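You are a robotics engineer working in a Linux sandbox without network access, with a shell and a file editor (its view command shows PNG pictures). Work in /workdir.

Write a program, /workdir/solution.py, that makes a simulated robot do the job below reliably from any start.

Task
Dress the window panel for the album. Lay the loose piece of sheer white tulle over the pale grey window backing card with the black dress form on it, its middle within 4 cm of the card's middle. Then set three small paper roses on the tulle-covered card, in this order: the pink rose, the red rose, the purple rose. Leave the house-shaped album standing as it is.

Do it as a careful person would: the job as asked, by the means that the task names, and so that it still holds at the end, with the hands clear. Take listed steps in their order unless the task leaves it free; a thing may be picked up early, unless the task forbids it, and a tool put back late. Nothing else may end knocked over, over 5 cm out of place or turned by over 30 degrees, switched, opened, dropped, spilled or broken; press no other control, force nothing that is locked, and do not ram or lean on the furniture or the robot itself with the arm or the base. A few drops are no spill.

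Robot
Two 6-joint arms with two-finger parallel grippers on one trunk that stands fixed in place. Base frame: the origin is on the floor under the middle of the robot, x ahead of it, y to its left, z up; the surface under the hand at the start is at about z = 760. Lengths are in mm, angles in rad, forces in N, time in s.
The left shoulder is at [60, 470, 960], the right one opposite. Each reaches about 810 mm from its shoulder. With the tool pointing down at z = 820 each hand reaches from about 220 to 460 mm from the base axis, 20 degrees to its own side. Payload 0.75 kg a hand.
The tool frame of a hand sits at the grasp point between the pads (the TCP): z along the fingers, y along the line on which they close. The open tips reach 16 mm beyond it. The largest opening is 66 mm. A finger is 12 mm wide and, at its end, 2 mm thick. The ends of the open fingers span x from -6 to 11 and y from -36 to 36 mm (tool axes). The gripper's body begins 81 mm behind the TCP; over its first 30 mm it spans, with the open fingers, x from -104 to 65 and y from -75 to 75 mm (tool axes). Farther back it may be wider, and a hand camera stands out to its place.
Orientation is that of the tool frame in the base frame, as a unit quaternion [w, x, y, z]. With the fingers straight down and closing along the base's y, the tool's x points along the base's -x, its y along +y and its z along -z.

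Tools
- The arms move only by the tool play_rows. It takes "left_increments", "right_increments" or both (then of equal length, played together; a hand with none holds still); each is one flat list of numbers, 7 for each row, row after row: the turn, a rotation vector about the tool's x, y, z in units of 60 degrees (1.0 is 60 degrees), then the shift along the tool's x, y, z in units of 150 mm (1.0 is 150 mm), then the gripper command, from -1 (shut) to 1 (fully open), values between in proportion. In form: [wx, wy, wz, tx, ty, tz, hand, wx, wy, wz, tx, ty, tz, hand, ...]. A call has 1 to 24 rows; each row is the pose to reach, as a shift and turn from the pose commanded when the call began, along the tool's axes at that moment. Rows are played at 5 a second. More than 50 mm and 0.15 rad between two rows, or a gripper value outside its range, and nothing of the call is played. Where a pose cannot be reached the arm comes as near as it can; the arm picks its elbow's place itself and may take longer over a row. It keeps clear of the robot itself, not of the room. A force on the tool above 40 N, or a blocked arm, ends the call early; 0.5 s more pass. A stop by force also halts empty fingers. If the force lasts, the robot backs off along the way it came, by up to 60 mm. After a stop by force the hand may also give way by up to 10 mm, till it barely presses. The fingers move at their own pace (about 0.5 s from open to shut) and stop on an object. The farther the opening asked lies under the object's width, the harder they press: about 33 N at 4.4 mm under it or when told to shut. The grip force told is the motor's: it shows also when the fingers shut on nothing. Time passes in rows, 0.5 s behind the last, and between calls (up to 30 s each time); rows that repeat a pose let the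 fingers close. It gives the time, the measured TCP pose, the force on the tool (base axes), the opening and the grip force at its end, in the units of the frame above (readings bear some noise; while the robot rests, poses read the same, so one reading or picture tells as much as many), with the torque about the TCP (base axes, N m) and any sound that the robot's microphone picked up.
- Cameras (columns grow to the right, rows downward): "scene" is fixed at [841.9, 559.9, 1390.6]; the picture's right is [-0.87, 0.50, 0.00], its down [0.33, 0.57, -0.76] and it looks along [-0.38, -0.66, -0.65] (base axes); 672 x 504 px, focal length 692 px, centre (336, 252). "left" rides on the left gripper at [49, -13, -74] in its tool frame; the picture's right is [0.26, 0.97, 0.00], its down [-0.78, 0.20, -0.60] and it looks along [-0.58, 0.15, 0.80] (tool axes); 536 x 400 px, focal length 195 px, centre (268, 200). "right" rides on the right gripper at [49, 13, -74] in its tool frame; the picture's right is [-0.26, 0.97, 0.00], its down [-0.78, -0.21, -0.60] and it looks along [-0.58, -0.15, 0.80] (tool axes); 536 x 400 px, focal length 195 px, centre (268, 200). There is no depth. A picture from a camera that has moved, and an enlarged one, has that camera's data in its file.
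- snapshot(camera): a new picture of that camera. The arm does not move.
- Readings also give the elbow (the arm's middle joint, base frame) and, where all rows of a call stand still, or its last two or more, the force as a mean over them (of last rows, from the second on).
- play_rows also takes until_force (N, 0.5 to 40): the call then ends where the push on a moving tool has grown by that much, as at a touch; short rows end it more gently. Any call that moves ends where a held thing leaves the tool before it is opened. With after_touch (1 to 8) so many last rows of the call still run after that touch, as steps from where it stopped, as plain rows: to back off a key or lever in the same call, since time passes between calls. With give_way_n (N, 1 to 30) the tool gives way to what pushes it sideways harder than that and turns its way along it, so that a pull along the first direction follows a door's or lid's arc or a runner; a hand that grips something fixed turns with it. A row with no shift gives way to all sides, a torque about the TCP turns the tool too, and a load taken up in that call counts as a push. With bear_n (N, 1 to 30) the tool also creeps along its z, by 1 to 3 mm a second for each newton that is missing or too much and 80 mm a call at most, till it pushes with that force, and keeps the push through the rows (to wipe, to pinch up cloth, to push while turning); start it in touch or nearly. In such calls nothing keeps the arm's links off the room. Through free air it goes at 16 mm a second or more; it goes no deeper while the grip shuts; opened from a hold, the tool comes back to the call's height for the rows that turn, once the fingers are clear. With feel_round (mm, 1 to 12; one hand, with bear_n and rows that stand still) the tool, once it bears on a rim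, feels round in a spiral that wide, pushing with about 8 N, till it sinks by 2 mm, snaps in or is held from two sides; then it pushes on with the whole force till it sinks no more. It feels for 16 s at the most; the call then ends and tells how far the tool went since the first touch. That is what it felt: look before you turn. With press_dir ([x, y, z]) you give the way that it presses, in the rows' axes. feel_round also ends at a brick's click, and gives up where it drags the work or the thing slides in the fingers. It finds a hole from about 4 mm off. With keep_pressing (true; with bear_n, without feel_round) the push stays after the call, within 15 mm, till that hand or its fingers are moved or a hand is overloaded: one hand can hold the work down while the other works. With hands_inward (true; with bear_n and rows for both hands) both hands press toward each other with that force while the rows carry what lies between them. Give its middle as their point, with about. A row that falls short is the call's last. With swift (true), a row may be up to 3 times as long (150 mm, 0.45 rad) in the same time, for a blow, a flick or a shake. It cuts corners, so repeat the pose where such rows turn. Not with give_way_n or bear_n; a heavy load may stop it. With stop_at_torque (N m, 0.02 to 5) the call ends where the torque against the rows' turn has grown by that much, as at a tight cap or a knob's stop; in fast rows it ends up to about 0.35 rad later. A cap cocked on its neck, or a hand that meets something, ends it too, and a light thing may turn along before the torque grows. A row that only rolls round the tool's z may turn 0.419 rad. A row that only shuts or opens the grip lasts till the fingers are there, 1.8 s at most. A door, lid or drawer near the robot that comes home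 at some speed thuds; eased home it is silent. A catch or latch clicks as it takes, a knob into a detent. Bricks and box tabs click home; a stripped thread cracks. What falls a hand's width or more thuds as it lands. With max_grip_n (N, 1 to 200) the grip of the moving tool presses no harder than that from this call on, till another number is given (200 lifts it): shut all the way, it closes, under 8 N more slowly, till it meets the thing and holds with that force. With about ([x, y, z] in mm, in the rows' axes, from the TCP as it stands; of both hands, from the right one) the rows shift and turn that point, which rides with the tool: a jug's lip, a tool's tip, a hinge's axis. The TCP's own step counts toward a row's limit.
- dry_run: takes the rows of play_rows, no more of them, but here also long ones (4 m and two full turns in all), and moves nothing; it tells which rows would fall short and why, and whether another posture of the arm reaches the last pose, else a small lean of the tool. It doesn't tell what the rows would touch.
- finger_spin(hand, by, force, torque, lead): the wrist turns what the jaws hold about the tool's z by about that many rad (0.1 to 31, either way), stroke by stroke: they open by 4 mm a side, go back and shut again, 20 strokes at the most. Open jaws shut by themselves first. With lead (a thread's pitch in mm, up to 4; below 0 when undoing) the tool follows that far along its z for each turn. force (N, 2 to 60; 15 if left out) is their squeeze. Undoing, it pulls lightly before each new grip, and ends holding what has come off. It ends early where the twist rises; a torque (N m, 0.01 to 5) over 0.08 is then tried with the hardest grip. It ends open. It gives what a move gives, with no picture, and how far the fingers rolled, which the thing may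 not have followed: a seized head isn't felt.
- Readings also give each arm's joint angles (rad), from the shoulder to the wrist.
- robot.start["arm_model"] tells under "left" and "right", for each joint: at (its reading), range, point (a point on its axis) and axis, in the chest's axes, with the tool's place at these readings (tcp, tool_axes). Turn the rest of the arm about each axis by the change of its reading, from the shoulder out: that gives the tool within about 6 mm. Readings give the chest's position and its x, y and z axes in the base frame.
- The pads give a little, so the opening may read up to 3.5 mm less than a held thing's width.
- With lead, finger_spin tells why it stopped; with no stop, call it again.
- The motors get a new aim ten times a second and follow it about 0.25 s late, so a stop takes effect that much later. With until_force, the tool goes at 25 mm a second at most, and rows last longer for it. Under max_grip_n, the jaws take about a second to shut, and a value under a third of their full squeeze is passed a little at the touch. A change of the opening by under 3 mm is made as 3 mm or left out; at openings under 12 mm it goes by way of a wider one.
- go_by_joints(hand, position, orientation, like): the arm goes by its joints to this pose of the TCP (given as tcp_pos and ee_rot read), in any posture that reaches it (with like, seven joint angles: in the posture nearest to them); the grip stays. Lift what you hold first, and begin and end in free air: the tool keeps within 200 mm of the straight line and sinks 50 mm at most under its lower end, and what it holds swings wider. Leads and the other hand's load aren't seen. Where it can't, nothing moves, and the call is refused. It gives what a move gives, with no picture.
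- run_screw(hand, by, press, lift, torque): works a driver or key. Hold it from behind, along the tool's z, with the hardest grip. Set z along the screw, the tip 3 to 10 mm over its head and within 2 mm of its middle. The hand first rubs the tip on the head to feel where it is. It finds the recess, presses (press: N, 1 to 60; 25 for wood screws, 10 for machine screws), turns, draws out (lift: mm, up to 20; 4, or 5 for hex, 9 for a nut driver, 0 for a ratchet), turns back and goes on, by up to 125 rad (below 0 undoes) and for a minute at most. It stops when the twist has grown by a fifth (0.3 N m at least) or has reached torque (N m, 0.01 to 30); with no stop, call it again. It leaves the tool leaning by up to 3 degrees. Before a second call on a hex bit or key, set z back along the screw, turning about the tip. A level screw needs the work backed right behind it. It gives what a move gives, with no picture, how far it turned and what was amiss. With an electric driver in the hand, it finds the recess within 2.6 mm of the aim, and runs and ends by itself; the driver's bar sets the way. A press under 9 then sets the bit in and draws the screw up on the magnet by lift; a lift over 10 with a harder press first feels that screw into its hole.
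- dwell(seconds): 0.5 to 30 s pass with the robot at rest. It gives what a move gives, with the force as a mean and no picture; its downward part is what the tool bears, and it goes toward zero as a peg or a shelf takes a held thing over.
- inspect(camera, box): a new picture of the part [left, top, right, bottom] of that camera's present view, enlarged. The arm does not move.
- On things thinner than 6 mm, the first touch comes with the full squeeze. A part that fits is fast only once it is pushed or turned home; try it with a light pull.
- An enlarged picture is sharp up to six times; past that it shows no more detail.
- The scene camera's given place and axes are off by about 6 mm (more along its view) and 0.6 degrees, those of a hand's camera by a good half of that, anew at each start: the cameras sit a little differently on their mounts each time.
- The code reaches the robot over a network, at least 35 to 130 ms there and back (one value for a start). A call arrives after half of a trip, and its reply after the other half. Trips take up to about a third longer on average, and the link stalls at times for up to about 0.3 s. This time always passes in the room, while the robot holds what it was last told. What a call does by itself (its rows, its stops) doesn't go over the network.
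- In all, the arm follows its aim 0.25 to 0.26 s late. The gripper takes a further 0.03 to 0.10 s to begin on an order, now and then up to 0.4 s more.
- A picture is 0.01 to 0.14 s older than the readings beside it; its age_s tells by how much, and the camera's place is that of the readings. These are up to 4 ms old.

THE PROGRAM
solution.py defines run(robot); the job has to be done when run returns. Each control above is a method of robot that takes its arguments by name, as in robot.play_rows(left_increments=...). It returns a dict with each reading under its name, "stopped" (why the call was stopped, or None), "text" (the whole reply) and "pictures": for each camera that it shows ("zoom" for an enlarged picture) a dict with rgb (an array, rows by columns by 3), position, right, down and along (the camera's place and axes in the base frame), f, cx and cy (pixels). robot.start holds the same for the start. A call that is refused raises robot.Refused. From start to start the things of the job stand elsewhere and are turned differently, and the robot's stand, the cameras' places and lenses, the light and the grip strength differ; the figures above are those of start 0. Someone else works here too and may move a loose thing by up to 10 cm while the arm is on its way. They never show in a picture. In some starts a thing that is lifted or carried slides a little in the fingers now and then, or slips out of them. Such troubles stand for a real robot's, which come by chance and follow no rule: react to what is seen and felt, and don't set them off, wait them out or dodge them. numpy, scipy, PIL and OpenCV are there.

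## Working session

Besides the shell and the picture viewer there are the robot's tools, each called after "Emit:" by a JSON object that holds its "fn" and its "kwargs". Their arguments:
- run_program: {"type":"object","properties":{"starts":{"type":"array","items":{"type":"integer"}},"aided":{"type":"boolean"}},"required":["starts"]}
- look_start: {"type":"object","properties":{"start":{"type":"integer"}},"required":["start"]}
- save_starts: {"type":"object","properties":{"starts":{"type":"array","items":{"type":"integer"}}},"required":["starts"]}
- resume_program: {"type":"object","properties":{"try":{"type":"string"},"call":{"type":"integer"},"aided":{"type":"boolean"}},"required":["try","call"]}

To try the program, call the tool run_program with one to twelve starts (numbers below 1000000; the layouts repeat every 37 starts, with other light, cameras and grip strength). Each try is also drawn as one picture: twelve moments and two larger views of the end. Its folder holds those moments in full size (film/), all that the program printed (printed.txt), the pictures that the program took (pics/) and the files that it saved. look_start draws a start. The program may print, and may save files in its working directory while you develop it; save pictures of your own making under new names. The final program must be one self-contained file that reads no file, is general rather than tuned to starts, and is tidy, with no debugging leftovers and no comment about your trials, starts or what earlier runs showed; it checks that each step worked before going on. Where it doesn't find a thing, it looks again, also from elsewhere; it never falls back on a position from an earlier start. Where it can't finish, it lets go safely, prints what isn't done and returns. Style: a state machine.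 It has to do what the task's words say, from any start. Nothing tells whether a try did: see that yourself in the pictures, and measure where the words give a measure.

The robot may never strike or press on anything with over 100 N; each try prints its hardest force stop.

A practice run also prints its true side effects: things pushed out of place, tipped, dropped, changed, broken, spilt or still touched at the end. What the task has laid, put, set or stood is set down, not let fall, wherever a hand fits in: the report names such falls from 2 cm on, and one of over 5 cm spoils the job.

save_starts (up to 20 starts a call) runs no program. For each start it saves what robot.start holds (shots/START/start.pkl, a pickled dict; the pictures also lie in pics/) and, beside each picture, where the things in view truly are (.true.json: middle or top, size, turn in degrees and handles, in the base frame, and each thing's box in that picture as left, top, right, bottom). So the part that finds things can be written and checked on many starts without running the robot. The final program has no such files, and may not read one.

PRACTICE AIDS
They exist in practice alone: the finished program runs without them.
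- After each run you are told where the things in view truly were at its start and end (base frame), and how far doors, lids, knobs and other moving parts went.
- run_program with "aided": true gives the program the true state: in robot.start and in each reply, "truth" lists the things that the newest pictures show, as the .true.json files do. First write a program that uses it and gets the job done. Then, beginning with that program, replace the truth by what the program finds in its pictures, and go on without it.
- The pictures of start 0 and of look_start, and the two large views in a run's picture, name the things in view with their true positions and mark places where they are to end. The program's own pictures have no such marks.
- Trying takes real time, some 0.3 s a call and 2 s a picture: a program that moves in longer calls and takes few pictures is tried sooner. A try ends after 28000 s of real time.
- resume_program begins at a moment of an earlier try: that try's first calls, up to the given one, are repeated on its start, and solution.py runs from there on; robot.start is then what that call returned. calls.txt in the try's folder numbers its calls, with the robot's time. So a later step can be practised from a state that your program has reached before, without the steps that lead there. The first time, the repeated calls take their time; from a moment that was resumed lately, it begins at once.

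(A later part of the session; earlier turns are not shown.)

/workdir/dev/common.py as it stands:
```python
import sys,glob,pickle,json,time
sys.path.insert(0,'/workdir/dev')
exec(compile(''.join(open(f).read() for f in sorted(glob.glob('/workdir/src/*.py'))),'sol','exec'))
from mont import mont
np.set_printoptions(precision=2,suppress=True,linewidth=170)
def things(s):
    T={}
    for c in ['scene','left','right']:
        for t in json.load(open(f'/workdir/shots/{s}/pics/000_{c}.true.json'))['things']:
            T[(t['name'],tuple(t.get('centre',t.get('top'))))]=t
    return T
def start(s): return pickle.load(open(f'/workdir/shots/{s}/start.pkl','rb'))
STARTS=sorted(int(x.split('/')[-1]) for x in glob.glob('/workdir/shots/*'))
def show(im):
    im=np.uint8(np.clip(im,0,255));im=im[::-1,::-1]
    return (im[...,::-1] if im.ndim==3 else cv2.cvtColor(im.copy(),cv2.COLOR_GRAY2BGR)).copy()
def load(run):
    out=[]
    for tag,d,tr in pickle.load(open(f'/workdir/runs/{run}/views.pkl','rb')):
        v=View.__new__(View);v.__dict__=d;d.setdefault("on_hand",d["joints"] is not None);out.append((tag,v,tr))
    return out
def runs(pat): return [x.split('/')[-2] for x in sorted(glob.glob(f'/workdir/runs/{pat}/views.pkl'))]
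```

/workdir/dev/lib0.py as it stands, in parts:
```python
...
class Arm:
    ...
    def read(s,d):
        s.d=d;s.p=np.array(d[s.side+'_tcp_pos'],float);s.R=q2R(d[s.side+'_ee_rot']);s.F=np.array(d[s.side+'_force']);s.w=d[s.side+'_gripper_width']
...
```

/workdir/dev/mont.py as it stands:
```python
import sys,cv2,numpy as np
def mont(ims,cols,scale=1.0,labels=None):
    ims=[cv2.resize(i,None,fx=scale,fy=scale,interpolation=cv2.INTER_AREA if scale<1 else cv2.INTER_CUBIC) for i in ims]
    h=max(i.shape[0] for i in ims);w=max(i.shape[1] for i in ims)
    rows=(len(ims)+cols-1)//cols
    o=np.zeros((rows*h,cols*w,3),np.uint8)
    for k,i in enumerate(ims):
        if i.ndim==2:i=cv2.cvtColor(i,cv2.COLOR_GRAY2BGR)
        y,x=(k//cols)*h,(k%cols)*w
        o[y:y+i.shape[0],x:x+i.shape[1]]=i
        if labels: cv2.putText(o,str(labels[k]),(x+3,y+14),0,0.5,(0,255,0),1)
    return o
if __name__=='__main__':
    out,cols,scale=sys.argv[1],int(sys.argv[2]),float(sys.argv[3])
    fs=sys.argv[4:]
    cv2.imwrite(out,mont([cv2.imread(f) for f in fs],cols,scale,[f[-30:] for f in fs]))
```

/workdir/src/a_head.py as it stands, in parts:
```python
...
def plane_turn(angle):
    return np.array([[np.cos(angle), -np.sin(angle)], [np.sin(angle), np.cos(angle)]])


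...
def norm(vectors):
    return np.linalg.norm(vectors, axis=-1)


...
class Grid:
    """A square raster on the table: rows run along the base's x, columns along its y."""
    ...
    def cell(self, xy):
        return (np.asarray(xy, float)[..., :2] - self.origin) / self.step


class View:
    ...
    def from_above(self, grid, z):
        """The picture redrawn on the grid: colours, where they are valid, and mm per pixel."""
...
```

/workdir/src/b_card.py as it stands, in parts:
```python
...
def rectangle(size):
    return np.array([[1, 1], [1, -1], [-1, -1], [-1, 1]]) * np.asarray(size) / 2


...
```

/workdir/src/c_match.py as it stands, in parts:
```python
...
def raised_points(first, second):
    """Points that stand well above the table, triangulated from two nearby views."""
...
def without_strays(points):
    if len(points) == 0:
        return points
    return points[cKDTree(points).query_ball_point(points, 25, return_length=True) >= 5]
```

Emit:
{"fn": "run_program", "kwargs": {"starts": [5,6,13,7], "aided": true}}

```text
start 5: the program ran to its end; ended at 226 s after 151 calls; force stops 0; side effects: none; picture: runs/017_start5/film.png
truly, at the start (base frame, mm): tulle piece middle [304.0, -33.0, 763.0], its own corners [[258.0, 21.0, 760.0], [266.0, -86.0, 760.0], [348.0, -86.0, 760.0], [340.0, 21.0, 760.0]], 100% lying open; window backing top [467.0, -28.0, 763.0], turned -92.0 degrees; paper rose middle [438.0, 252.0, 764.0], turned -155.0 degrees; paper rose middle [513.0, 131.0, 764.0], turned -1.0 degrees; paper rose middle [254.0, 207.0, 764.0], turned 13.0 degrees; mini album middle [567.0, -279.0, 866.0], turned -63.0 degrees; large tulle bow middle [510.0, -249.0, 956.0], its own corners [[529.0, -304.0, 946.0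], [503.0, -238.0, 978.0], [494.0, -225.0, 923.0], [491.0, -199.0, 932.0]], 33% lying open; large tulle bow knot middle [520.0, -249.0, 954.0], turned to -0.1 degrees (shut 0.0, open 188.0); album cover middle [517.0, -295.0, 860.0], turned to 24.8 degrees (shut 0.0, open 255.0); small tulle bow middle [542.0, -333.0, 969.0], its own corners [[525.0, -315.0, 995.0], [535.0, -333.0, 999.0], [543.0, -356.0, 994.0], [522.0, -305.0, 987.0]], 23% lying open; small tulle bow knot middle [546.0, -332.0, 954.0], turned to -0.1 degrees (shut 0.0, open 188.0); striped album page middle [546.0, -281.0, 847.0], turned to 8.5 degrees (shut 0.0, open 255.0); flowered album page middle [552.0, -283.0, 850.0], turned to 9.6 degrees (shut 0.0, open 255.0); dotted album page middle [569.0, -277.0, 850.0], turned to 2.7 degrees (shut 0.0, open 255.0); craft mat top [527.0, -118.0, 761.0], turned -90.0 degrees; window backing middle [467.0, -28.0, 762.0], turned -90.0 degrees
truly, at the end (base frame, mm): tulle piece middle [473.0, -21.0, 768.0], its own corners [[435.0, 38.0, 765.0], [433.0, -70.0, 763.0], [510.0, -76.0, 774.0], [513.0, 23.0, 772.0]], 95% lying open; window backing top [468.0, -27.0, 763.0], turned -92.0 degrees; paper rose middle [462.0, -56.0, 768.0], turned -85.0 degrees; paper rose middle [453.0, -25.0, 768.0], turned -7.0 degrees; paper rose middle [451.0, -1.0, 768.0], turned 103.0 degrees; mini album middle [568.0, -277.0, 866.0], turned -63.0 degrees; small tulle bow middle [542.0, -332.0, 969.0], its own corners [[525.0, -313.0, 995.0], [535.0, -331.0, 999.0], [543.0, -355.0, 994.0], [522.0, -303.0, 987.0]], 22% lying open; small tulle bow knot middle [546.0, -331.0, 954.0], turned to -0.1 degrees (shut 0.0, open 188.0); large tulle bow middle [511.0, -247.0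, 956.0], its own corners [[529.0, -302.0, 946.0], [504.0, -237.0, 978.0], [494.0, -223.0, 923.0], [492.0, -197.0, 932.0]], 32% lying open; large tulle bow knot middle [521.0, -247.0, 954.0], turned to -0.2 degrees (shut 0.0, open 188.0); album cover middle [518.0, -294.0, 860.0], turned to 24.9 degrees (shut 0.0, open 255.0); striped album page middle [546.0, -280.0, 847.0], turned to 8.2 degrees (shut 0.0, open 255.0); flowered album page middle [552.0, -281.0, 850.0], turned to 9.6 degrees (shut 0.0, open 255.0); dotted album page middle [569.0, -276.0, 850.0], turned to 2.7 degrees (shut 0.0, open 255.0); card tag middle [531.0, -238.0, 825.0], turned -73.0 degrees
truly, parts that move: large tulle bow knot turns from 0 (shut) to 188 (open) degrees: -0.1 at the start, -0.2 to -0.1 on the way, -0.2 at the end; album cover turns from 0 (shut) to 255 (open) degrees: 24.8 at the start, 24.8 to 24.9 on the way, 24.9 at the end; small tulle bow knot turns from 0 (shut) to 188 (open) degrees: -0.1 at the start, -0.1 to -0.1 on the way, -0.1 at the end; striped album page turns from 0 (shut) to 255 (open) degrees: 8.5 at the start, 8.2 to 8.5 on the way, 8.2 at the end; flowered album page turns from 0 (shut) to 255 (open) degrees: 9.6 at the start, 9.6 to 9.6 on the way, 9.6 at the end; dotted album page turns from 0 (shut) to 255 (open) degrees: 2.7 at the start, 2.7 to 2.7 on the way, 2.7 at the end; striped photo flap turns from 0 (shut) to 165 (open) degrees: 0 at the start, 0 to 0 on the way, 0 at the end

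start 6: the program ran to its end; ended at 234 s after 152 calls; force stops 0; side effects: none; picture: runs/017_start6/film.png
truly, at the start (base frame, mm): tulle piece middle [304.0, -83.0, 763.0], its own corners [[258.0, -29.0, 760.0], [266.0, -136.0, 760.0], [348.0, -136.0, 760.0], [340.0, -29.0, 760.0]], 100% lying open; window backing top [467.0, -78.0, 763.0], turned -92.0 degrees; paper rose middle [407.0, 132.0, 764.0], turned -179.0 degrees; paper rose middle [625.0, 90.0, 764.0], turned 178.0 degrees; paper rose middle [409.0, 279.0, 764.0], turned -130.0 degrees; mini album middle [606.0, -212.0, 866.0], turned 180.0 degrees; album twine middle [502.0, -198.0, 861.0]; small tulle bow middle [569.0, -164.0, 969.0], its own corners [[594.0, -158.0, 995.0], [573.0, -158.0, 999.0], [549.0, -155.0, 994.0], [604.0, -160.0, 987.0]], 23% lying open; small tulle bow knot middle [568.0, -168.0, 954.0], turned to -0.0 degrees (shut 0.0, open 188.0); window backing middle [467.0, -78.0, 762.0], turned -90.0 degrees; dotted album page middle [607.0, -214.0, 850.0], turned to 2.8 degrees (shut 0.0, open 255.0); flowered album page middle [610.0, -196.0, 850.0], turned to 9.6 degrees (shut 0.0, open 255.0); album cover middle [614.0, -160.0, 860.0], turned to 24.8 degrees (shut 0.0, open 255.0); striped album page middle [614.0, -192.0, 847.0], turned to 8.5 degrees (shut 0.0, open 255.0); craft mat top [527.0, -168.0, 761.0], turned -90.0 degrees; large tulle bow middle [659.0, -175.0, 956.0], its own corners [[602.0, -166.0, 946.0], [672.0, -174.0, 978.0], [688.0, -171.0, 923.0], [712.0, -181.0, 932.0]], 33% lying open
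truly, at the end (base frame, mm): tulle piece middle [452.0, -77.0, 766.0], its own corners [[399.0, -31.0, 762.0], [425.0, -136.0, 763.0], [504.0, -120.0, 763.0], [479.0, -23.0, 771.0]], 100% lying open; window backing top [467.0, -78.0, 763.0], turned -92.0 degrees; paper rose middle [455.0, -112.0, 768.0], turned -84.0 degrees; paper rose middle [447.0, -79.0, 768.0], turned 155.0 degrees; paper rose middle [440.0, -60.0, 768.0], turned -64.0 degrees; mini album middle [606.0, -212.0, 866.0], turned 180.0 degrees; album twine middle [502.0, -198.0, 861.0]; small tulle bow middle [569.0, -164.0, 969.0], its own corners [[594.0, -158.0, 995.0], [573.0, -158.0, 999.0], [549.0, -155.0, 994.0], [604.0, -160.0, 987.0]], 23% lying open; small tulle bow knot middle [568.0, -168.0, 954.0], turned to -0.0 degrees (shut 0.0, open 188.0); striped photo flap middle [564.0, -207.0, 826.0], turned to 0.0 degrees (shut 0.0, open 165.0); dotted album page middle [607.0, -214.0, 850.0], turned to 2.7 degrees (shut 0.0, open 255.0); flowered album page middle [610.0, -196.0, 850.0], turned to 9.6 degrees (shut 0.0, open 255.0); striped album page middle [614.0, -192.0, 847.0], turned to 8.4 degrees (shut 0.0, open 255.0)
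truly, parts that move: small tulle bow knot turns from 0 (shut) to 188 (open) degrees: -0 at the start, -0 to -0 on the way, -0 at the end; dotted album page turns from 0 (shut) to 255 (open) degrees: 2.8 at the start, 2.7 to 2.8 on the way, 2.7 at the end; flowered album page turns from 0 (shut) to 255 (open) degrees: 9.6 at the start, 9.6 to 9.6 on the way, 9.6 at the end; album cover turns from 0 (shut) to 255 (open) degrees: 24.8 at the start, 24.8 to 24.8 on the way, 24.8 at the end; striped album page turns from 0 (shut) to 255 (open) degrees: 8.5 at the start, 8.4 to 8.5 on the way, 8.4 at the end; striped photo flap turns from 0 (shut) to 165 (open) degrees: 0 at the start, 0 to 0 on the way, 0 at the end; desk lamp head turns from 0 (shut) to 50 (open) degrees: 0 at the start, 0 to 0 on the way, 0 at the end

start 13: the program ran to its end; ended at 263 s after 169 calls; force stops 0; side effects: none; picture: runs/017_start13/film.png
truly, at the start (base frame, mm): tulle piece middle [304.0, 17.0, 763.0], its own corners [[258.0, 71.0, 760.0], [266.0, -36.0, 760.0], [348.0, -36.0, 760.0], [340.0, 71.0, 760.0]], 100% lying open; window backing top [467.0, 22.0, 763.0], turned -92.0 degrees; paper rose middle [326.0, 228.0, 764.0], turned 15.0 degrees; paper rose middle [633.0, 219.0, 764.0], turned 162.0 degrees; paper rose middle [339.0, 111.0, 764.0], turned -2.0 degrees; mini album middle [626.0, -208.0, 866.0], turned 49.0 degrees; craft mat top [527.0, -68.0, 761.0], turned -90.0 degrees; large tulle bow knot middle [615.0, -263.0, 954.0], turned to -0.2 degrees (shut 0.0, open 188.0); large tulle bow middle [618.0, -272.0, 956.0], its own corners [[663.0, -235.0, 946.0], [611.0, -283.0, 978.0], [602.0, -296.0, 923.0], [579.0, -308.0, 932.0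]], 37% lying open; dotted album page middle [624.0, -207.0, 850.0], turned to 2.7 degrees (shut 0.0, open 255.0); window backing middle [467.0, 22.0, 762.0], turned -90.0 degrees; flowered album page middle [635.0, -221.0, 850.0], turned to 9.6 degrees (shut 0.0, open 255.0); striped album page middle [636.0, -227.0, 847.0], turned to 8.5 degrees (shut 0.0, open 255.0); striped photo flap middle [657.0, -180.0, 826.0], turned to 0.0 degrees (shut 0.0, open 165.0); small tulle bow knot middle [683.0, -209.0, 954.0], turned to -0.1 degrees (shut 0.0, open 188.0); small tulle bow middle [686.0, -212.0, 969.0], its own corners [[674.0, -235.0, 995.0], [688.0, -219.0, 999.0], [707.0, -203.0, 994.0], [666.0, -241.0, 987.0]], 23% lying open
truly, at the end (base frame, mm): tulle piece middle [466.0, 27.0, 768.0], its own corners [[433.0, 89.0, 765.0], [422.0, -18.0, 763.0], [498.0, -31.0, 774.0], [509.0, 69.0, 773.0]], 98% lying open; window backing top [467.0, 22.0, 763.0], turned -92.0 degrees; paper rose middle [456.0, -7.0, 768.0], turned 60.0 degrees; paper rose middle [456.0, 21.0, 768.0], turned 132.0 degrees; paper rose middle [452.0, 53.0, 768.0], turned -18.0 degrees; mini album middle [626.0, -208.0, 866.0], turned 49.0 degrees; large tulle bow middle [618.0, -272.0, 956.0], its own corners [[663.0, -235.0, 946.0], [611.0, -283.0, 978.0], [602.0, -296.0, 923.0], [579.0, -308.0, 932.0]], 37% lying open; large tulle bow knot middle [615.0, -263.0, 954.0], turned to -0.2 degrees (shut 0.0, open 188.0); album cover middle [659.0, -249.0, 860.0], turned to 24.8 degrees (shut 0.0, open 255.0); striped album page middle [636.0, -227.0, 847.0], turned to 8.4 degrees (shut 0.0, open 255.0); flowered album page middle [635.0, -221.0, 850.0], turned to 9.6 degrees (shut 0.0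, open 255.0); dotted album page middle [624.0, -207.0, 850.0], turned to 2.7 degrees (shut 0.0, open 255.0); small tulle bow middle [686.0, -212.0, 969.0], its own corners [[675.0, -235.0, 995.0], [688.0, -219.0, 999.0], [707.0, -203.0, 994.0], [666.0, -241.0, 987.0]], 23% lying open
truly, parts that move: large tulle bow knot turns from 0 (shut) to 188 (open) degrees: -0.2 at the start, -0.2 to -0.2 on the way, -0.2 at the end; dotted album page turns from 0 (shut) to 255 (open) degrees: 2.7 at the start, 2.7 to 2.7 on the way, 2.7 at the end; flowered album page turns from 0 (shut) to 255 (open) degrees: 9.6 at the start, 9.6 to 9.6 on the way, 9.6 at the end; striped album page turns from 0 (shut) to 255 (open) degrees: 8.5 at the start, 8.4 to 8.5 on the way, 8.4 at the end; striped photo flap turns from 0 (shut) to 165 (open) degrees: 0 at the start, 0 to 0 on the way, 0 at the end; small tulle bow knot turns from 0 (shut) to 188 (open) degrees: -0.1 at the start, -0.1 to -0.1 on the way, -0.1 at the end; album cover turns from 0 (shut) to 255 (open) degrees: 24.8 at the start, 24.8 to 24.8 on the way, 24.8 at the end; desk lamp head turns from 0 (shut) to 50 (open) degrees: 0 at the start, 0 to 0 on the way, 0 at the end

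start 7: the program ran to its end; ended at 252 s after 149 calls; force stops 0; side effects: none; picture: runs/017_start7/film.png
truly, at the start (base frame, mm): tulle piece middle [298.0, -203.0, 763.0], its own corners [[303.0, -132.0, 760.0], [234.0, -214.0, 760.0], [291.0, -272.0, 760.0], [361.0, -190.0, 760.0]], 100% lying open; window backing top [416.0, -315.0, 763.0], turned -137.0 degrees; paper rose middle [404.0, -127.0, 764.0], turned -78.0 degrees; paper rose middle [736.0, -213.0, 764.0], turned 136.0 degrees; paper rose middle [580.0, -75.0, 764.0], turned 139.0 degrees; mini album middle [378.0, -567.0, 866.0], turned -8.0 degrees; large tulle bow knot middle [326.0, -589.0, 954.0], turned to -0.2 degrees (shut 0.0, open 188.0); large tulle bow middle [320.0, -597.0, 956.0], its own corners [[376.0, -613.0, 946.0], [307.0, -597.0, 978.0], [291.0, -596.0, 923.0], [268.0, -583.0, 932.0]], 33% lying open; dotted album page middle [377.0, -566.0, 850.0], turned to 2.7 degrees (shut 0.0, open 255.0); flowered album page middle [372.0, -582.0, 850.0], turned to 9.6 degrees (shut 0.0, open 255.0); craft mat top [395.0, -421.0, 761.0], turned -135.0 degrees; striped album page middle [367.0, -587.0, 847.0], turned to 8.4 degrees (shut 0.0, open 255.0); small tulle bow knot middle [409.0, -616.0, 954.0], turned to -0.1 degrees (shut 0.0, open 188.0); small tulle bow middle [408.0, -620.0, 969.0], its own corners [[383.0, -623.0, 995.0], [403.0, -625.0, 999.0], [427.0, -632.0, 994.0], [373.0, -620.0, 987.0]], 23% lying open; window backing middle [416.0, -315.0, 762.0], turned -135.0 degrees; album cover middle [362.0, -618.0, 860.0], turned to 24.8 degrees (shut 0.0, open 255.0)
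truly, at the end (base frame, mm): tulle piece middle [415.0, -312.0, 767.0], its own corners [[452.0, -252.0, 764.0], [354.0, -297.0, 763.0], [379.0, -367.0, 775.0], [473.0, -331.0, 766.0]], 96% lying open; window backing top [416.0, -315.0, 763.0], turned -137.0 degrees; paper rose middle [433.0, -287.0, 768.0], turned -92.0 degrees; paper rose middle [403.0, -302.0, 768.0], turned 162.0 degrees; paper rose middle [379.0, -313.0, 767.0], turned 126.0 degrees; mini album middle [378.0, -567.0, 866.0], turned -8.0 degrees; large tulle bow knot middle [326.0, -589.0, 954.0], turned to -0.2 degrees (shut 0.0, open 188.0); large tulle bow middle [320.0, -597.0, 956.0], its own corners [[376.0, -613.0, 946.0], [307.0, -597.0, 978.0], [291.0, -596.0, 923.0], [268.0, -583.0, 932.0]], 33% lying open; small tulle bow middle [408.0, -620.0, 969.0], its own corners [[383.0, -623.0, 995.0], [403.0, -625.0, 999.0], [427.0, -632.0, 994.0], [373.0, -620.0, 987.0]], 23% lying open; dotted album page middle [377.0, -566.0, 850.0], turned to 2.7 degrees (shut 0.0, open 255.0); flowered album page middle [372.0, -582.0, 850.0], turned to 9.6 degrees (shut 0.0, open 255.0); striped album page middle [367.0, -587.0, 847.0], turned to 8.4 degrees (shut 0.0, open 255.0); album cover middle [362.0, -618.0, 860.0], turned to 24.9 degrees (shut 0.0, open 255.0); craft mat top [395.0, -421.0, 761.0], turned -135.0 degrees; window backing middle [416.0, -315.0, 762.0], turned -135.0 degrees
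truly, parts that move: large tulle bow knot turns from 0 (shut) to 188 (open) degrees: -0.2 at the start, -0.2 to -0.2 on the way, -0.2 at the end; dotted album page turns from 0 (shut) to 255 (open) degrees: 2.7 at the start, 2.7 to 2.7 on the way, 2.7 at the end; flowered album page turns from 0 (shut) to 255 (open) degrees: 9.6 at the start, 9.6 to 9.6 on the way, 9.6 at the end; striped album page turns from 0 (shut) to 255 (open) degrees: 8.4 at the start, 8.4 to 8.4 on the way, 8.4 at the end; small tulle bow knot turns from 0 (shut) to 188 (open) degrees: -0.1 at the start, -0.1 to -0.1 on the way, -0.1 at the end; album cover turns from 0 (shut) to 255 (open) degrees: 24.8 at the start, 24.8 to 24.9 on the way, 24.9 at the end; desk lamp head turns from 0 (shut) to 50 (open) degrees: 0 at the start, 0 to 0 on the way, 0 at the end
```

```bash
cd /workdir && cat > dev/brief.py <<'EOF'
import sys,glob,re
for f in sorted(glob.glob(f'/workdir/runs/{sys.argv[1]}/log.txt')):
    out=[];errs=[]
    for l in open(f):
        w=l.split();l=l.strip()
        if w[0]=='STATE':out.append({'clear_the_view':'','look_around':'LA','calibrate':'CAL','search_tulle':'ST','locate_tulle':'LT','pinch_tulle':'PT','lay_tulle':'LAY','sort_roses':'SORT','find_rose':'FIND','pick_rose':'PICK','set_rose':'SET','check_roses':'CHK','check_tulle':'CT'}.get(w[1],w[1]))
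        elif w[0]=='cal':out.append('(%s %s)'%(w[1],w[4][0]))
        elif w[0]=='tall':out.append('t%s/%s'%(w[1],w[3].split('.')[0]))
        elif w[0]=='pinch':out.append('(%s z%s)'%(w[1],w[2]))
        elif w[0]=='tulle':out.append('(s%s d%s)'%(w[4][:-1],w[-1].split('.')[0]))
        elif w[0]=='grip':out.append('g%s'%w[1])
        elif w[0]=='release':out.append('r%s'%w[2])
        elif w[0]=='rose?':out.append('?')
        elif w[0]=='halted':out.append('HALT[%s]'%l.split("', '")[-1][:90])
        elif w[0]=='mv':errs.append(eval(re.search(r'err (\[.*?\])',l).group(1)))
        elif w[0]=='NB':out.append(l)
    pr=open(f.replace('log.txt','printed.txt')).read().strip()
    print(f.split('/')[-2],' '.join(out),'| maxerr',[round(max(abs(e[i]) for e in errs)) for i in range(3)],pr[-400:],'\n')
EOF
python dev/brief.py '017*'; cat > dev/t_alb.py <<'EOF'
from common import *
for r in runs(sys.argv[1]):
    last=None
    for i,(tag,v,tr) in enumerate(load(r)):
        for t in tr or []:
            if t['name']=='mini album' and t['centre']!=last:last=t['centre'];print(r,i,tag,last,v.position.round())
EOF
python dev/t_alb.py '017_start5'; grep " mv \|STATE" runs/017_start5/log.txt | cut -c1-60 | sed -n '10,42p'
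```

```text
017_start13  LA CAL t3/-47 (447 T) t3/-47 ST LT (s0.69 d164) PT (1.7 z759.99) LAY LT (s2.01 d4) SORT ? ? ? ? ? ? ? ? ? PICK g18.8 SET r769.24 CHK PICK PICK g19.0 SET r766.66 CHK PICK g19.2 SET r769.71 CHK CT (s1.94 d4) | maxerr [4, 4, 6]  

017_start5  LA CAL t1/-50 (461 T) t1/-50 ST LT (s0.68 d164) PT (1.6 z761.21) LAY LT (s2.15 d2) SORT ? ? PICK g18.9 SET r769.94 CHK PICK g18.9 SET r769.96 CHK PICK g19.7 SET r769.73 CHK CT (s2.23 d3) | maxerr [4, 5, 6]  

017_start6  LA CAL t2/-53 (436 T) t2/-53 ST LT (s0.71 d164) PT (1.6 z761.07) LAY LT (s2.06 d20) SORT ? ? PICK g18.9 SET r770.32 CHK PICK g19.2 SET r768.89 CHK PICK g19.4 SET r767.79 CHK CT (s2.09 d16) | maxerr [5, 4, 6]  

017_start7  LA CAL t167/63 (441 T) t171/63 ST LT (s0.68 d165) PT (6.0 z761.05) LAY LT (s1.79 d15) SORT ? ? ? PICK g18.8 SET r769.9 CHK PICK g19.5 SET r774.41 CHK PICK g19.0 SET r769.36 CHK CT (s1.76 d10) | maxerr [5, 4, 10]  

017_start5 0 look_around_z [567.0, -279.0, 866.0] [ 691.  361. 1605.]
017_start5 33 set_rose [568.0, -277.0, 866.0] [391.  29. 835.]
   mv [339.4, 130.0, 1030.0] [-125.6, 20.0] err [0.3, -0.3, 
   mv [415.1, 37.8, 1030.0] [-50.6, 15.0] err [1.3, 1.5, -0.
STATE calibrate
   mv [396.0, 54.9, 1030.0] [-51.0, 20.0] err [-1.4, 0.6, 0.
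   mv [441.1, 6.7, 900.0] [-50.6, 20.0] err [0.5, -0.9, 0.5]
   mv [428.6, -19.2, 870.0] [-10.6, 25.0] err [2.3, 1.4, -0.
   mv [464.3, 4.3, 860.0] [-90.6, 25.0] err [0.4, 0.2, 0.5] 
   mv [448.5, -3.5, 845.0] [-50.6, 30.0] err [1.4, -1.1, -2.
   mv [445.1, -0.4, 910.0] [-50.7, 15.0] err [0.5, -1.3, 1.2
STATE search_tulle
STATE locate_tulle
   mv [298.6, -24.9, 910.0] [-64.3, 5.0] err [-1.9, 1.1, -0.
STATE pinch_tulle
   mv [316.9, -28.6, 784.0] [-85.0, 27.0] err [2.1, -0.4, 0.
   mv [316.9, -28.6, 770.0] [-85.0, 27.0] err [2.2, 0.2, 2.1
   mv [314.8, -28.8, 767.5] [-85.0, 27.0] err [2.6, 1.4, 0.0
   mv [314.8, -28.8, 765.0] [-85.0, 27.0] err [2.3, 1.4, 0.9
   mv [314.8, -28.8, 762.5] [-85.0, 27.0] err [1.7, 2.1, -1.
   mv [314.8, -28.8, 760.0] [-85.0, 27.0] err [1.9, 1.5, 1.4
   mv [314.8, -28.8, 757.5] [-85.0, 27.0] err [1.8, 0.9, 4.0
   mv [314.8, -28.8, 755.0] [-85.0, 27.0] err [2.4, -0.1, 6.
   mv [316.9, -28.6, 791.0] [-85.0, 27.0] err [-1.0, 3.5, -5
STATE lay_tulle
   mv [480.8, -23.6, 791.0] [-81.5, 27.0] err [-1.7, 1.1, -1
   mv [480.8, -23.6, 777.0] [-81.5, 27.0] err [-0.8, -1.1, -
   mv [481.6, -22.5, 774.5] [-81.5, 27.0] err [-1.0, -0.4, -
   mv [481.6, -22.5, 772.0] [-81.5, 27.0] err [-1.3, -0.3, -
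   mv [481.6, -22.5, 769.5] [-81.5, 27.0] err [-0.4, -0.4, 1
   mv [481.6, -22.5, 767.0] [-81.5, 27.0] err [-0.7, -0.1, 0
   mv [480.8, -23.6, 820.0] [-81.5, 27.0] err [1.5, 1.1, 0.0
STATE locate_tulle
   mv [445.1, -0.4, 910.0] [-50.7, 15.0] err [0.7, -0.1, 1.1
STATE sort_roses
```

```bash
cd /workdir && grep " mv \|STATE" runs/017_start5/log.txt | cut -c1-52 | sed -n '43,64p' | grep -v " 7[67][0-9]\.[0-9]\]"; python - <<'EOF'
import sys;sys.path.insert(0,'/workdir/dev')
from common import *
L=load('017_start5')
for i,(tag,v,tr) in enumerate(L):
    print(i,tag,[t['centre'][:2] for t in tr or [] if t['name']=='mini album'],end='; ')
ims=[L[i][1].rgb[...,::-1] for i in (0,3,4,7,31,33)]
cv2.imwrite('dev/m1.png',mont([cv2.resize(i,(536,400)) for i in ims],3,.9))
EOF
```

```text
   mv [461.8, 169.2, 1030.0] [-36.8, 10.0] err [-1.1
   mv [244.3, 219.4, 1030.0] [-53.7, 0.0] err [-1.3,
STATE pick_rose
   mv [434.8, 251.1, 831.0] [-120.0, 23.0] err [-1.2
   mv [434.8, 251.5, 783.0] [-120.0, 23.0] err [2.5,
   mv [435.0, 251.3, 791.0] [-120.0, 23.0] err [-0.9
STATE set_rose
   mv [458.7, -56.6, 791.0] [-50.7, 27.0] err [4.4, 
   mv [458.5, -57.1, 815.0] [-50.7, 27.2] err [-0.2,
STATE check_roses
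   mv [445.1, -0.4, 910.0] [-50.7, 15.0] err [-1.0, 
STATE pick_rose
0 look_around_z [[567.0, -279.0]]; 1 look_around [[567.0, -279.0]]; 2 look_around [[567.0, -279.0]]; 3 look_around [[567.0, -279.0]]; 4 look_around [[567.0, -279.0]]; 5 look_around [[567.0, -279.0]]; 6 look_around [[567.0, -279.0]]; 7 look_around [[567.0, -279.0]]; 8 calibrate [[567.0, -279.0]]; 9 calibrate_z [[567.0, -279.0]]; 10 calibrate [[567.0, -279.0]]; 11 calibrate [[567.0, -279.0]]; 12 calibrate [[567.0, -279.0]]; 13 calibrate [[567.0, -279.0]]; 14 calibrate [[567.0, -279.0]]; 15 calibrate_z [[567.0, -279.0]]; 16 search_tulle_z [[567.0, -279.0]]; 17 locate_tulle [[567.0, -279.0]]; 18 locate_tulle_z [[567.0, -279.0]]; 19 pinch_tulle [[567.0, -279.0]]; 20 pinch_tulle_z [[567.0, -279.0]]; 21 locate_tulle [[567.0, -279.0]]; 22 locate_tulle_z [[567.0, -279.0]]; 23 sort_roses_z [[567.0, -279.0]]; 24 sort_roses [[567.0, -279.0]]; 25 sort_roses [[567.0, -279.0]]; 26 pick_rose [[567.0, -279.0]]; 27 pick_rose [[567.0, -279.0]]; 28 set_rose [[567.0, -279.0]]; 29 check_roses [[567.0, -279.0]]; 30 check_roses_z [[567.0, -279.0]]; 31 pick_rose [[567.0, -279.0]]; 32 pick_rose [[567.0, -279.0]]; 33 set_rose [[568.0, -277.0]]; 34 check_roses [[568.0, -277.0]]; 35 check_roses_z [[568.0, -277.0]]; 36 pick_rose [[568.0, -277.0]]; 37 pick_rose [[568.0, -277.0]]; 38 set_rose [[568.0, -277.0]]; 39 check_roses [[568.0, -277.0]]; 40 check_roses_z [[568.0, -277.0]]; 41 check_tulle [[568.0, -277.0]]; 42 check_tulle_z [[568.0, -277.0]]; 
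```

View /workdir/dev/m1.png

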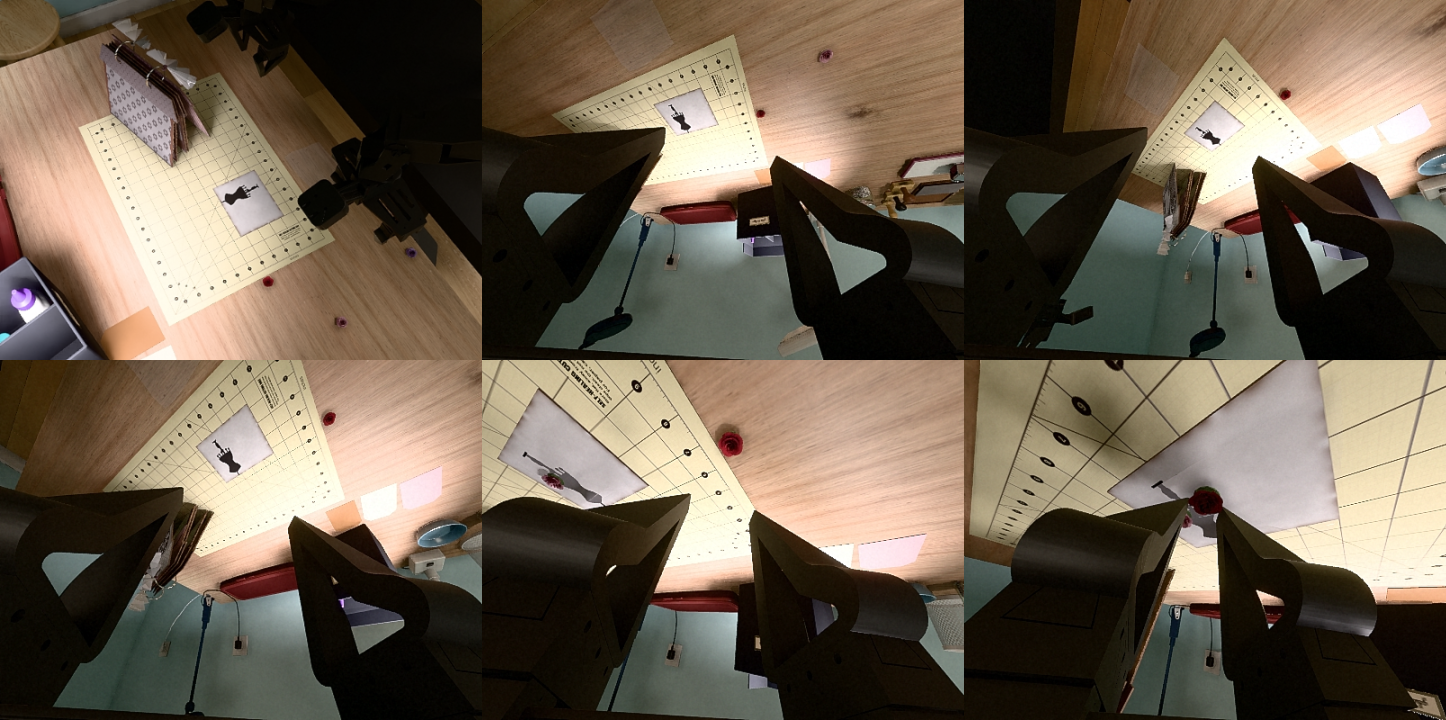

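```bash
cd /workdir && ls runs/009_start2 runs/009_start2/pics | head -40; cut -c1-200 runs/009_start2/printed.txt | head; python - <<'EOF'
import sys;sys.path.insert(0,'/workdir/dev')
from common import *
ims=[cv2.imread(f'shots/{s}/pics/000_scene.png') for s in (2,32,39,76)]
ims=[np.uint8(255*(i/255.)**.55) for i in ims]
cv2.imwrite('dev/m1.png',mont(ims,2,1))
EOF
```

```text
runs/009_start2:
calls.txt
dry.pkl
film
film.png
log.txt
pics
printed.txt
solution.py
views.pkl

runs/009_start2/pics:
000_left.json
000_left.png
000_right.json
000_right.png
000_scene.json
000_scene.png
001_zoom.json
001_zoom.png
463_left.json
463_left.png
466_left.json
466_left.png
468_left.json
468_left.png
```

View /workdir/dev/m1.png

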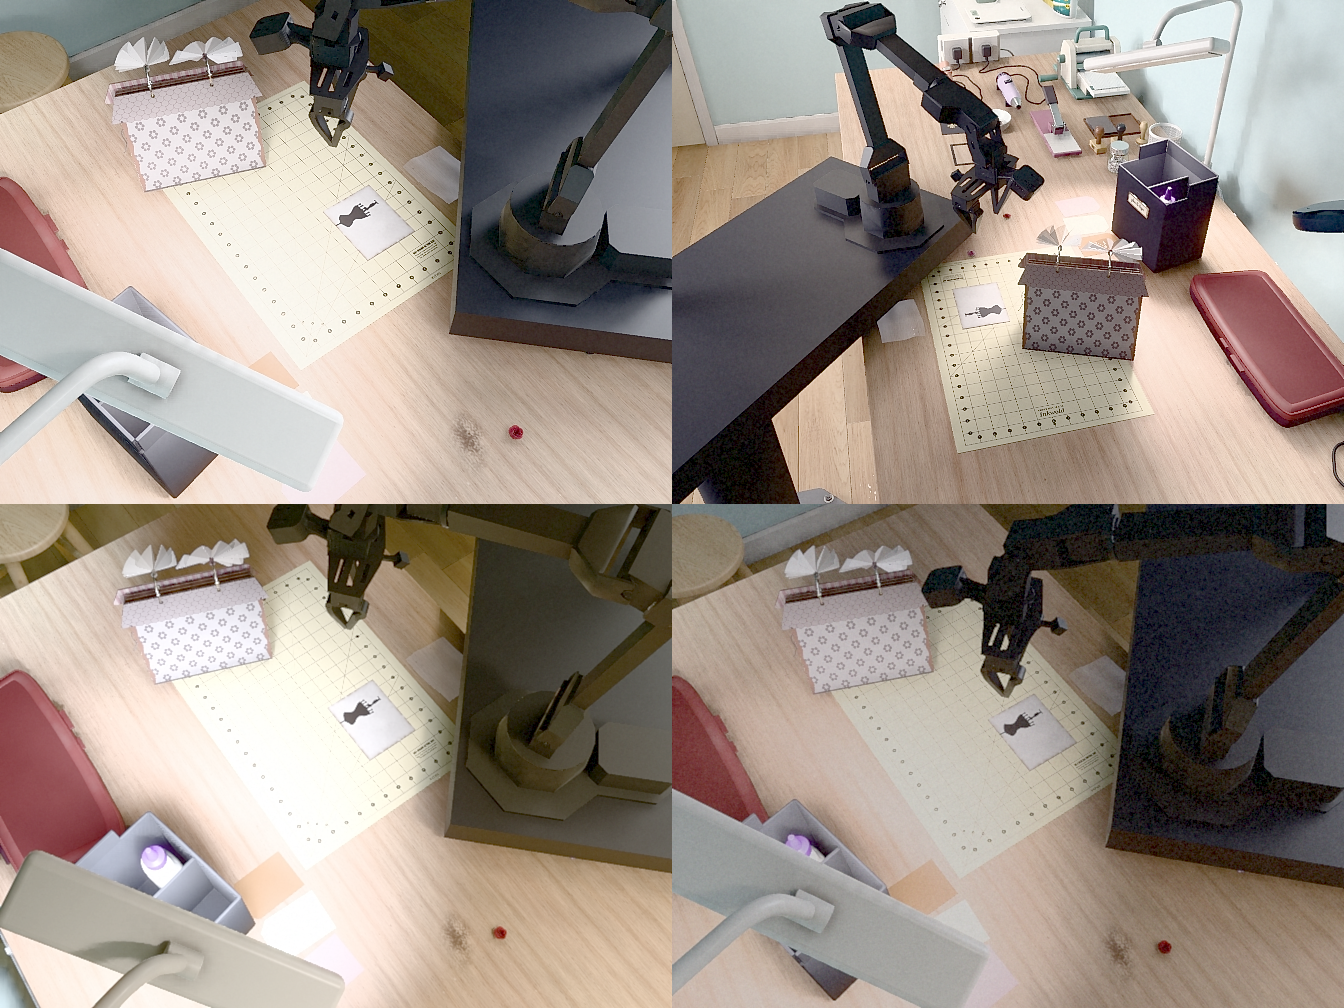

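```bash
cd /workdir && cut -c1-250 runs/009_start2/log.txt | tail -12; python - <<'EOF'
import sys;sys.path.insert(0,'/workdir/dev')
from common import *
ims=[cv2.imread(f'runs/009_start2/pics/{n}_left.png') for n in (463,466,468)]+[cv2.imread(f'shots/{s}/pics/000_{c}.png') for s,c in ((2,'left'),(32,'left'),(32,'right'))]
ims=[np.uint8(255*(i/255.)**.55) for i in ims]
cv2.imwrite('dev/m1.png',mont(ims,3,.9))
# rose offsets in the card frame
O=[]
for s in range(37):
    T=things(s);c=[t for k,t in T.items() if k[0]=='window backing'][0];p=np.array(c.get('centre',c.get('top'))[:2]);a={2:45,32:45,7:-45,14:-45}.get(s,0)
    r=[t for c in ['scene'] for t in json.load(open(f'/workdir/shots/{s}/pics/000_{c}.true.json'))['things'] if t['name']=='paper rose']
    o=[(np.array(t['centre'][:2])-p)@plane_turn(np.radians(a)) for t in r]
    if len(o)==3:O.append(o)
    else:print(s,np.round(o))
O=np.array(O);print(O.min(0),O.max(0))
EOF
```

```text
dict_keys(['stopped', 'text', 'left hand would fall short', 'truth', 'pictures'])
True  [ 0.6 -1.5  2.  -0.   1.1 -0.5]
[[81.0, 730.0, 764.0]]
True  [ 0.6 -1.2  1.9  0.3  1.  -2.2]
[[81.0, 730.0, 764.0]]
True  [ 0.7 -1.   1.8  0.2  1.2 -2.7]
[[81.0, 730.0, 764.0]]
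2 [[ 57. 387.]]
32 [[ 13. 162.]
 [120. 279.]]
[[-157.    124.45]
 [  46.    159.  ]
 [-213.     89.  ]] [[ 13. 334.]
 [193. 371.]
 [ 11. 357.]]
```

View /workdir/dev/m1.png

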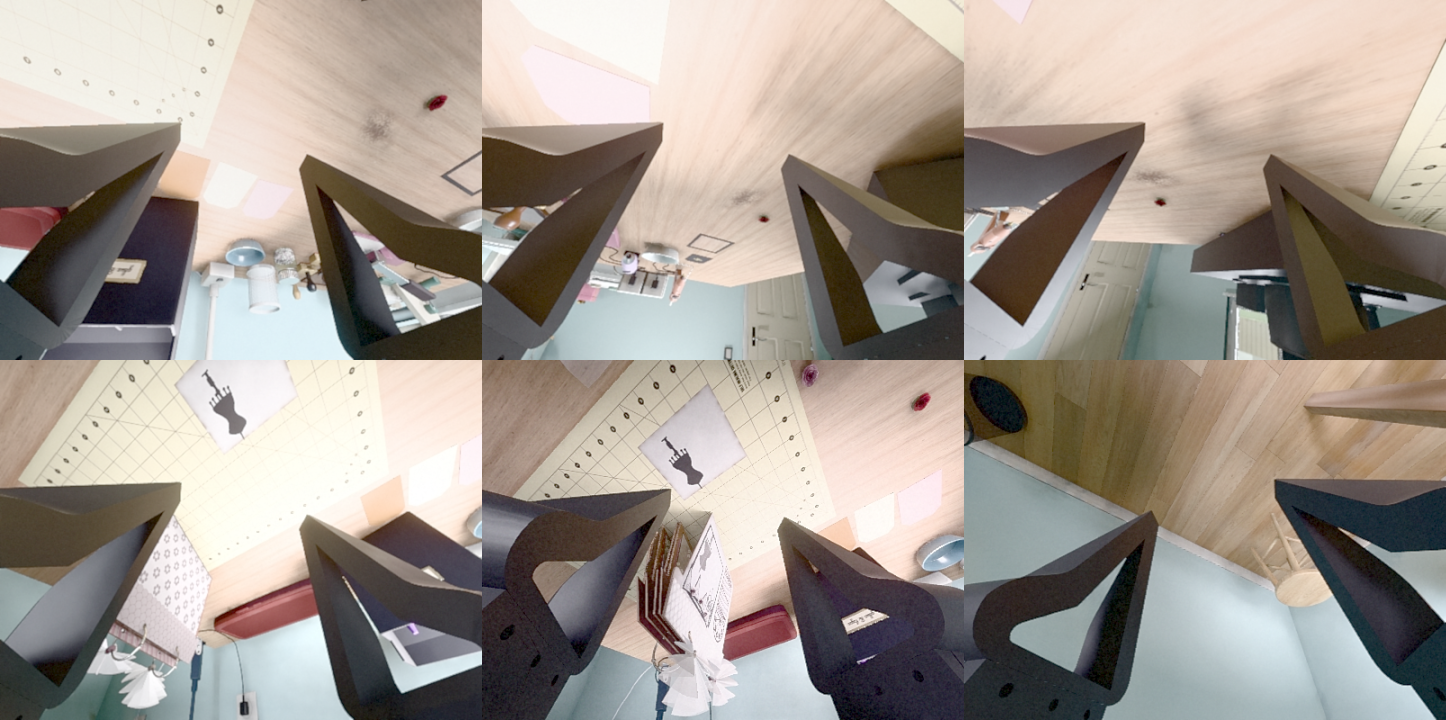

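```bash
cd /workdir && grep "rose?" runs/017_start13/log.txt | cut -c1-200; awk '/STATE pinch_tulle/,/STATE sort/' runs/017_start7/log.txt | cut -c1-120; grep -B12 "release 19.[0-9] 774" runs/017_start7/log.txt | cut -c1-130
```

```text
  rose? [636.1, 220.8] [[[635.2, 217.7], 0.45, 0.87, 0.13]] [True]
  rose? [691.0, 224.0] [[[635.5, 217.1], 0.42, 0.85, 0.2]] [True]
  rose? [491.0, 224.0] [[[636.8, 218.2], 0.31, 0.85, 0.21]] [True]
  rose? [691.0, 424.0] [[[637.5, 213.9], 0.38, 0.86, 0.25], [[778.1, 531.4], 0.16, 0.24, 0.48], [[773.7, 598.1], 0.15, 0.32, 0.36], [[773.9, 558.0], 0.13, 0.31, 0.34]] [True, False, False, False, Fals
  rose? [778.1, 531.4] [[[806.2, 525.2], 0.17, 0.34, 0.45], [[777.6, 530.6], 0.16, 0.24, 0.48], [[773.6, 595.2], 0.15, 0.33, 0.34], [[804.0, 654.0], 0.14, 0.4, 0.36]] [False, False, False, False, Fals
  rose? [491.0, 24.0] [[[635.9, 220.6], 0.29, 0.82, 0.16]] [True]
  rose? [491.0, 424.0] [] []
  rose? [291.0, 224.0] [[[329.3, 229.9], 0.33, 0.48, 0.48], [[342.9, 112.4], 0.33, 0.04, 0.49], [[191.4, 112.3], 0.16, 0.28, 0.84]] [False, False, False]
  rose? [329.3, 229.9] [[[342.6, 112.9], 0.4, 0.03, 0.49], [[329.8, 229.7], 0.33, 0.49, 0.49]] [True, True]
STATE pinch_tulle
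  pair 25.0 None
  pair 11.95 [50.0, 15.0, 34.0, 11.0]
  pair 10.69 [50.0, 15.0, 34.0, 11.0]
  pair 25.0 None
   mv [313.3, -209.8, 784.0] [50.0, 15.0] err [1.2, -0.3, 0.5] 34.0
  still [[301.0, -199.5], -0.7, 0.63]
   mv [313.3, -209.8, 770.0] [50.0, 15.0] err [0.6, -1.6, 1.8] 34.0
   mv [312.6, -208.2, 767.5] [50.0, 15.0] err [0.1, -3.4, 0.3] 34.0
   mv [312.6, -208.2, 765.0] [50.0, 15.0] err [-0.4, -2.2, -0.4] 34.0
   mv [312.6, -208.2, 762.5] [50.0, 15.0] err [-0.1, -1.3, 0.3] 34.0
   mv [312.6, -208.2, 760.0] [50.0, 15.0] err [0.6, -0.7, 1.6] 34.0
   mv [312.6, -208.2, 757.5] [50.0, 15.0] err [2.5, 1.3, 3.7] 34.0
   mv [312.6, -208.2, 755.0] [50.0, 15.0] err [2.7, 2.2, 6.2] 34.0
  pinch 6.0 761.05
   mv [313.3, -209.8, 791.0] [50.0, 15.0] err [-2.0, -3.5, -1.4] 1.5
STATE lay_tulle
   mv [429.9, -326.3, 791.0] [34.0, 11.0] err [-4.4, -0.9, -0.4] 1.5
   mv [429.9, -326.3, 777.0] [34.0, 11.0] err [-2.1, -0.0, -2.5] 1.5
   mv [432.1, -326.2, 774.5] [34.0, 11.0] err [-3.0, 0.2, -1.2] 1.5
   mv [432.1, -326.2, 772.0] [34.0, 11.0] err [-2.6, 0.2, -1.1] 1.5
   mv [432.1, -326.2, 769.5] [34.0, 11.0] err [-2.8, 0.3, -0.6] 1.5
   mv [432.1, -326.2, 767.6] [34.0, 11.0] err [-2.0, 0.1, -1.7] 1.5
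   mv [429.9, -326.3, 820.0] [34.0, 11.0] err [-1.4, 0.1, -0.7] 41.5
STATE locate_tulle
   mv [384.7, -348.2, 910.0] [43.2, 20.0] err [-0.3, -0.5, 2.5] 41.5
    TRUE tulle [412, -312, 772] top 789 open 0.94 rot -68; rose [404, -127, 764]/0; rose [736, -213, 764]/0; rose [580, 
  card [[[421.0, -313.0], -0.8, 0.91], [[421.0, -313.0], -0.8, 0.91]]
  tulle [[407.6, -305.4], -1.31, 1.79] expected [419.6, -312.9] off card 15.41
STATE sort_roses
   mv [739.2, -210.1, 758.7] [15.0, 43.0] err [0.7, 3.0, 0.4] 37.8
  grip 19.5 758.7
   mv [738.7, -208.7, 791.0] [15.0, 43.0] err [-2.4, -0.5, -10.5] 19.5
STATE set_rose
   mv [408.9, -298.0, 791.0] [43.2, 15.0] err [-2.1, -1.0, -1.4] 19.5
   mv [408.9, -298.0, 784.2] [43.2, 15.0] err [-1.2, -0.3, -1.5] 19.5
   mv [410.1, -297.7, 781.7] [43.2, 15.0] err [-0.7, 0.3, 0.4] 19.5
   mv [410.1, -297.7, 779.2] [43.2, 15.0] err [0.2, 1.3, 1.4] 19.5
   mv [410.1, -297.7, 776.7] [43.2, 15.0] err [-1.0, 0.9, 1.3] 19.5
   mv [410.1, -297.7, 774.2] [43.2, 15.0] err [-1.2, 1.1, 1.5] 19.5
   mv [410.1, -297.7, 772.6] [43.2, 15.0] err [-1.2, 0.9, 1.8] 19.5
    TRUE tulle [412, -311, 769] top 789 open 0.96 rot -70; rose [432, -288, 769]/7; rose [404, -301, 778]/27; rose [580, -75, 764]
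  release 19.5 774.41 
```

```bash
cd /workdir && cat > dev/t_st.py <<'EOF'
from common import *
ims=[];lab=[]
for r in runs(sys.argv[1]):
    L=load(r);V=[v for t,v,_ in L if t==sys.argv[2]][:6]
    if len(V)<2:continue
    T={t['name']:t for _,_,tr in L[::-1] for t in tr or [] if 'centre' in t}
    raw=np.vstack([raised_points(a,b) for a,b in zip(V,V[1:])]);P=without_strays(raw)
    c=np.array(T['window backing']['centre'][:2]);g=Grid(c,450,2.)
    im=np.uint8(L[0][1].from_above(g,760)[0]*.6)
    for p in raw:cv2.circle(im,tuple(np.int32(g.cell(p))[::-1].tolist()),1,(0,0,255),-1)
    for p in P:cv2.circle(im,tuple(np.int32(g.cell(p))[::-1].tolist()),1,(255,int(np.clip(p[2]-780,0,255)),0),-1)
    a=T['mini album'];cv2.polylines(im,[np.int32(g.cell(a['centre'][:2]+rectangle(a['size'][:2])@plane_turn(np.radians(a['yaw'])).T))[:,::-1]],True,(0,255,0))
    cv2.circle(im,tuple(np.int32(g.cell(c))[::-1].tolist()),25,(0,255,255))
    near=P[(norm(P[:,:2]-c)<250)&(norm(P[:,:2]-a['centre'][:2])>165)&(P[:,0]>210)]
    print(r,len(raw),len(P),'album',(norm(P[:,:2]-a['centre'][:2])<165).sum(),'false near card',near.round()[:6].tolist())
    ims.append(show(im));lab.append(r)
cv2.imwrite('dev/m1.png',mont(ims,min(len(ims),3),1,lab))
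EOF
python dev/t_st.py '01[37]_start[17]*' look_around
```

```text
013_start14 161 125 album 124 false near card []
013_start18 7 0 album 0 false near card []
017_start13 15 2 album 2 false near card []
017_start7 215 170 album 154 false near card [[433.0, -290.0, 892.0], [454.0, -313.0, 893.0], [443.0, -302.0, 893.0], [422.0, -280.0, 893.0], [465.0, -323.0, 893.0], [439.0, -306.0, 891.0]]
```

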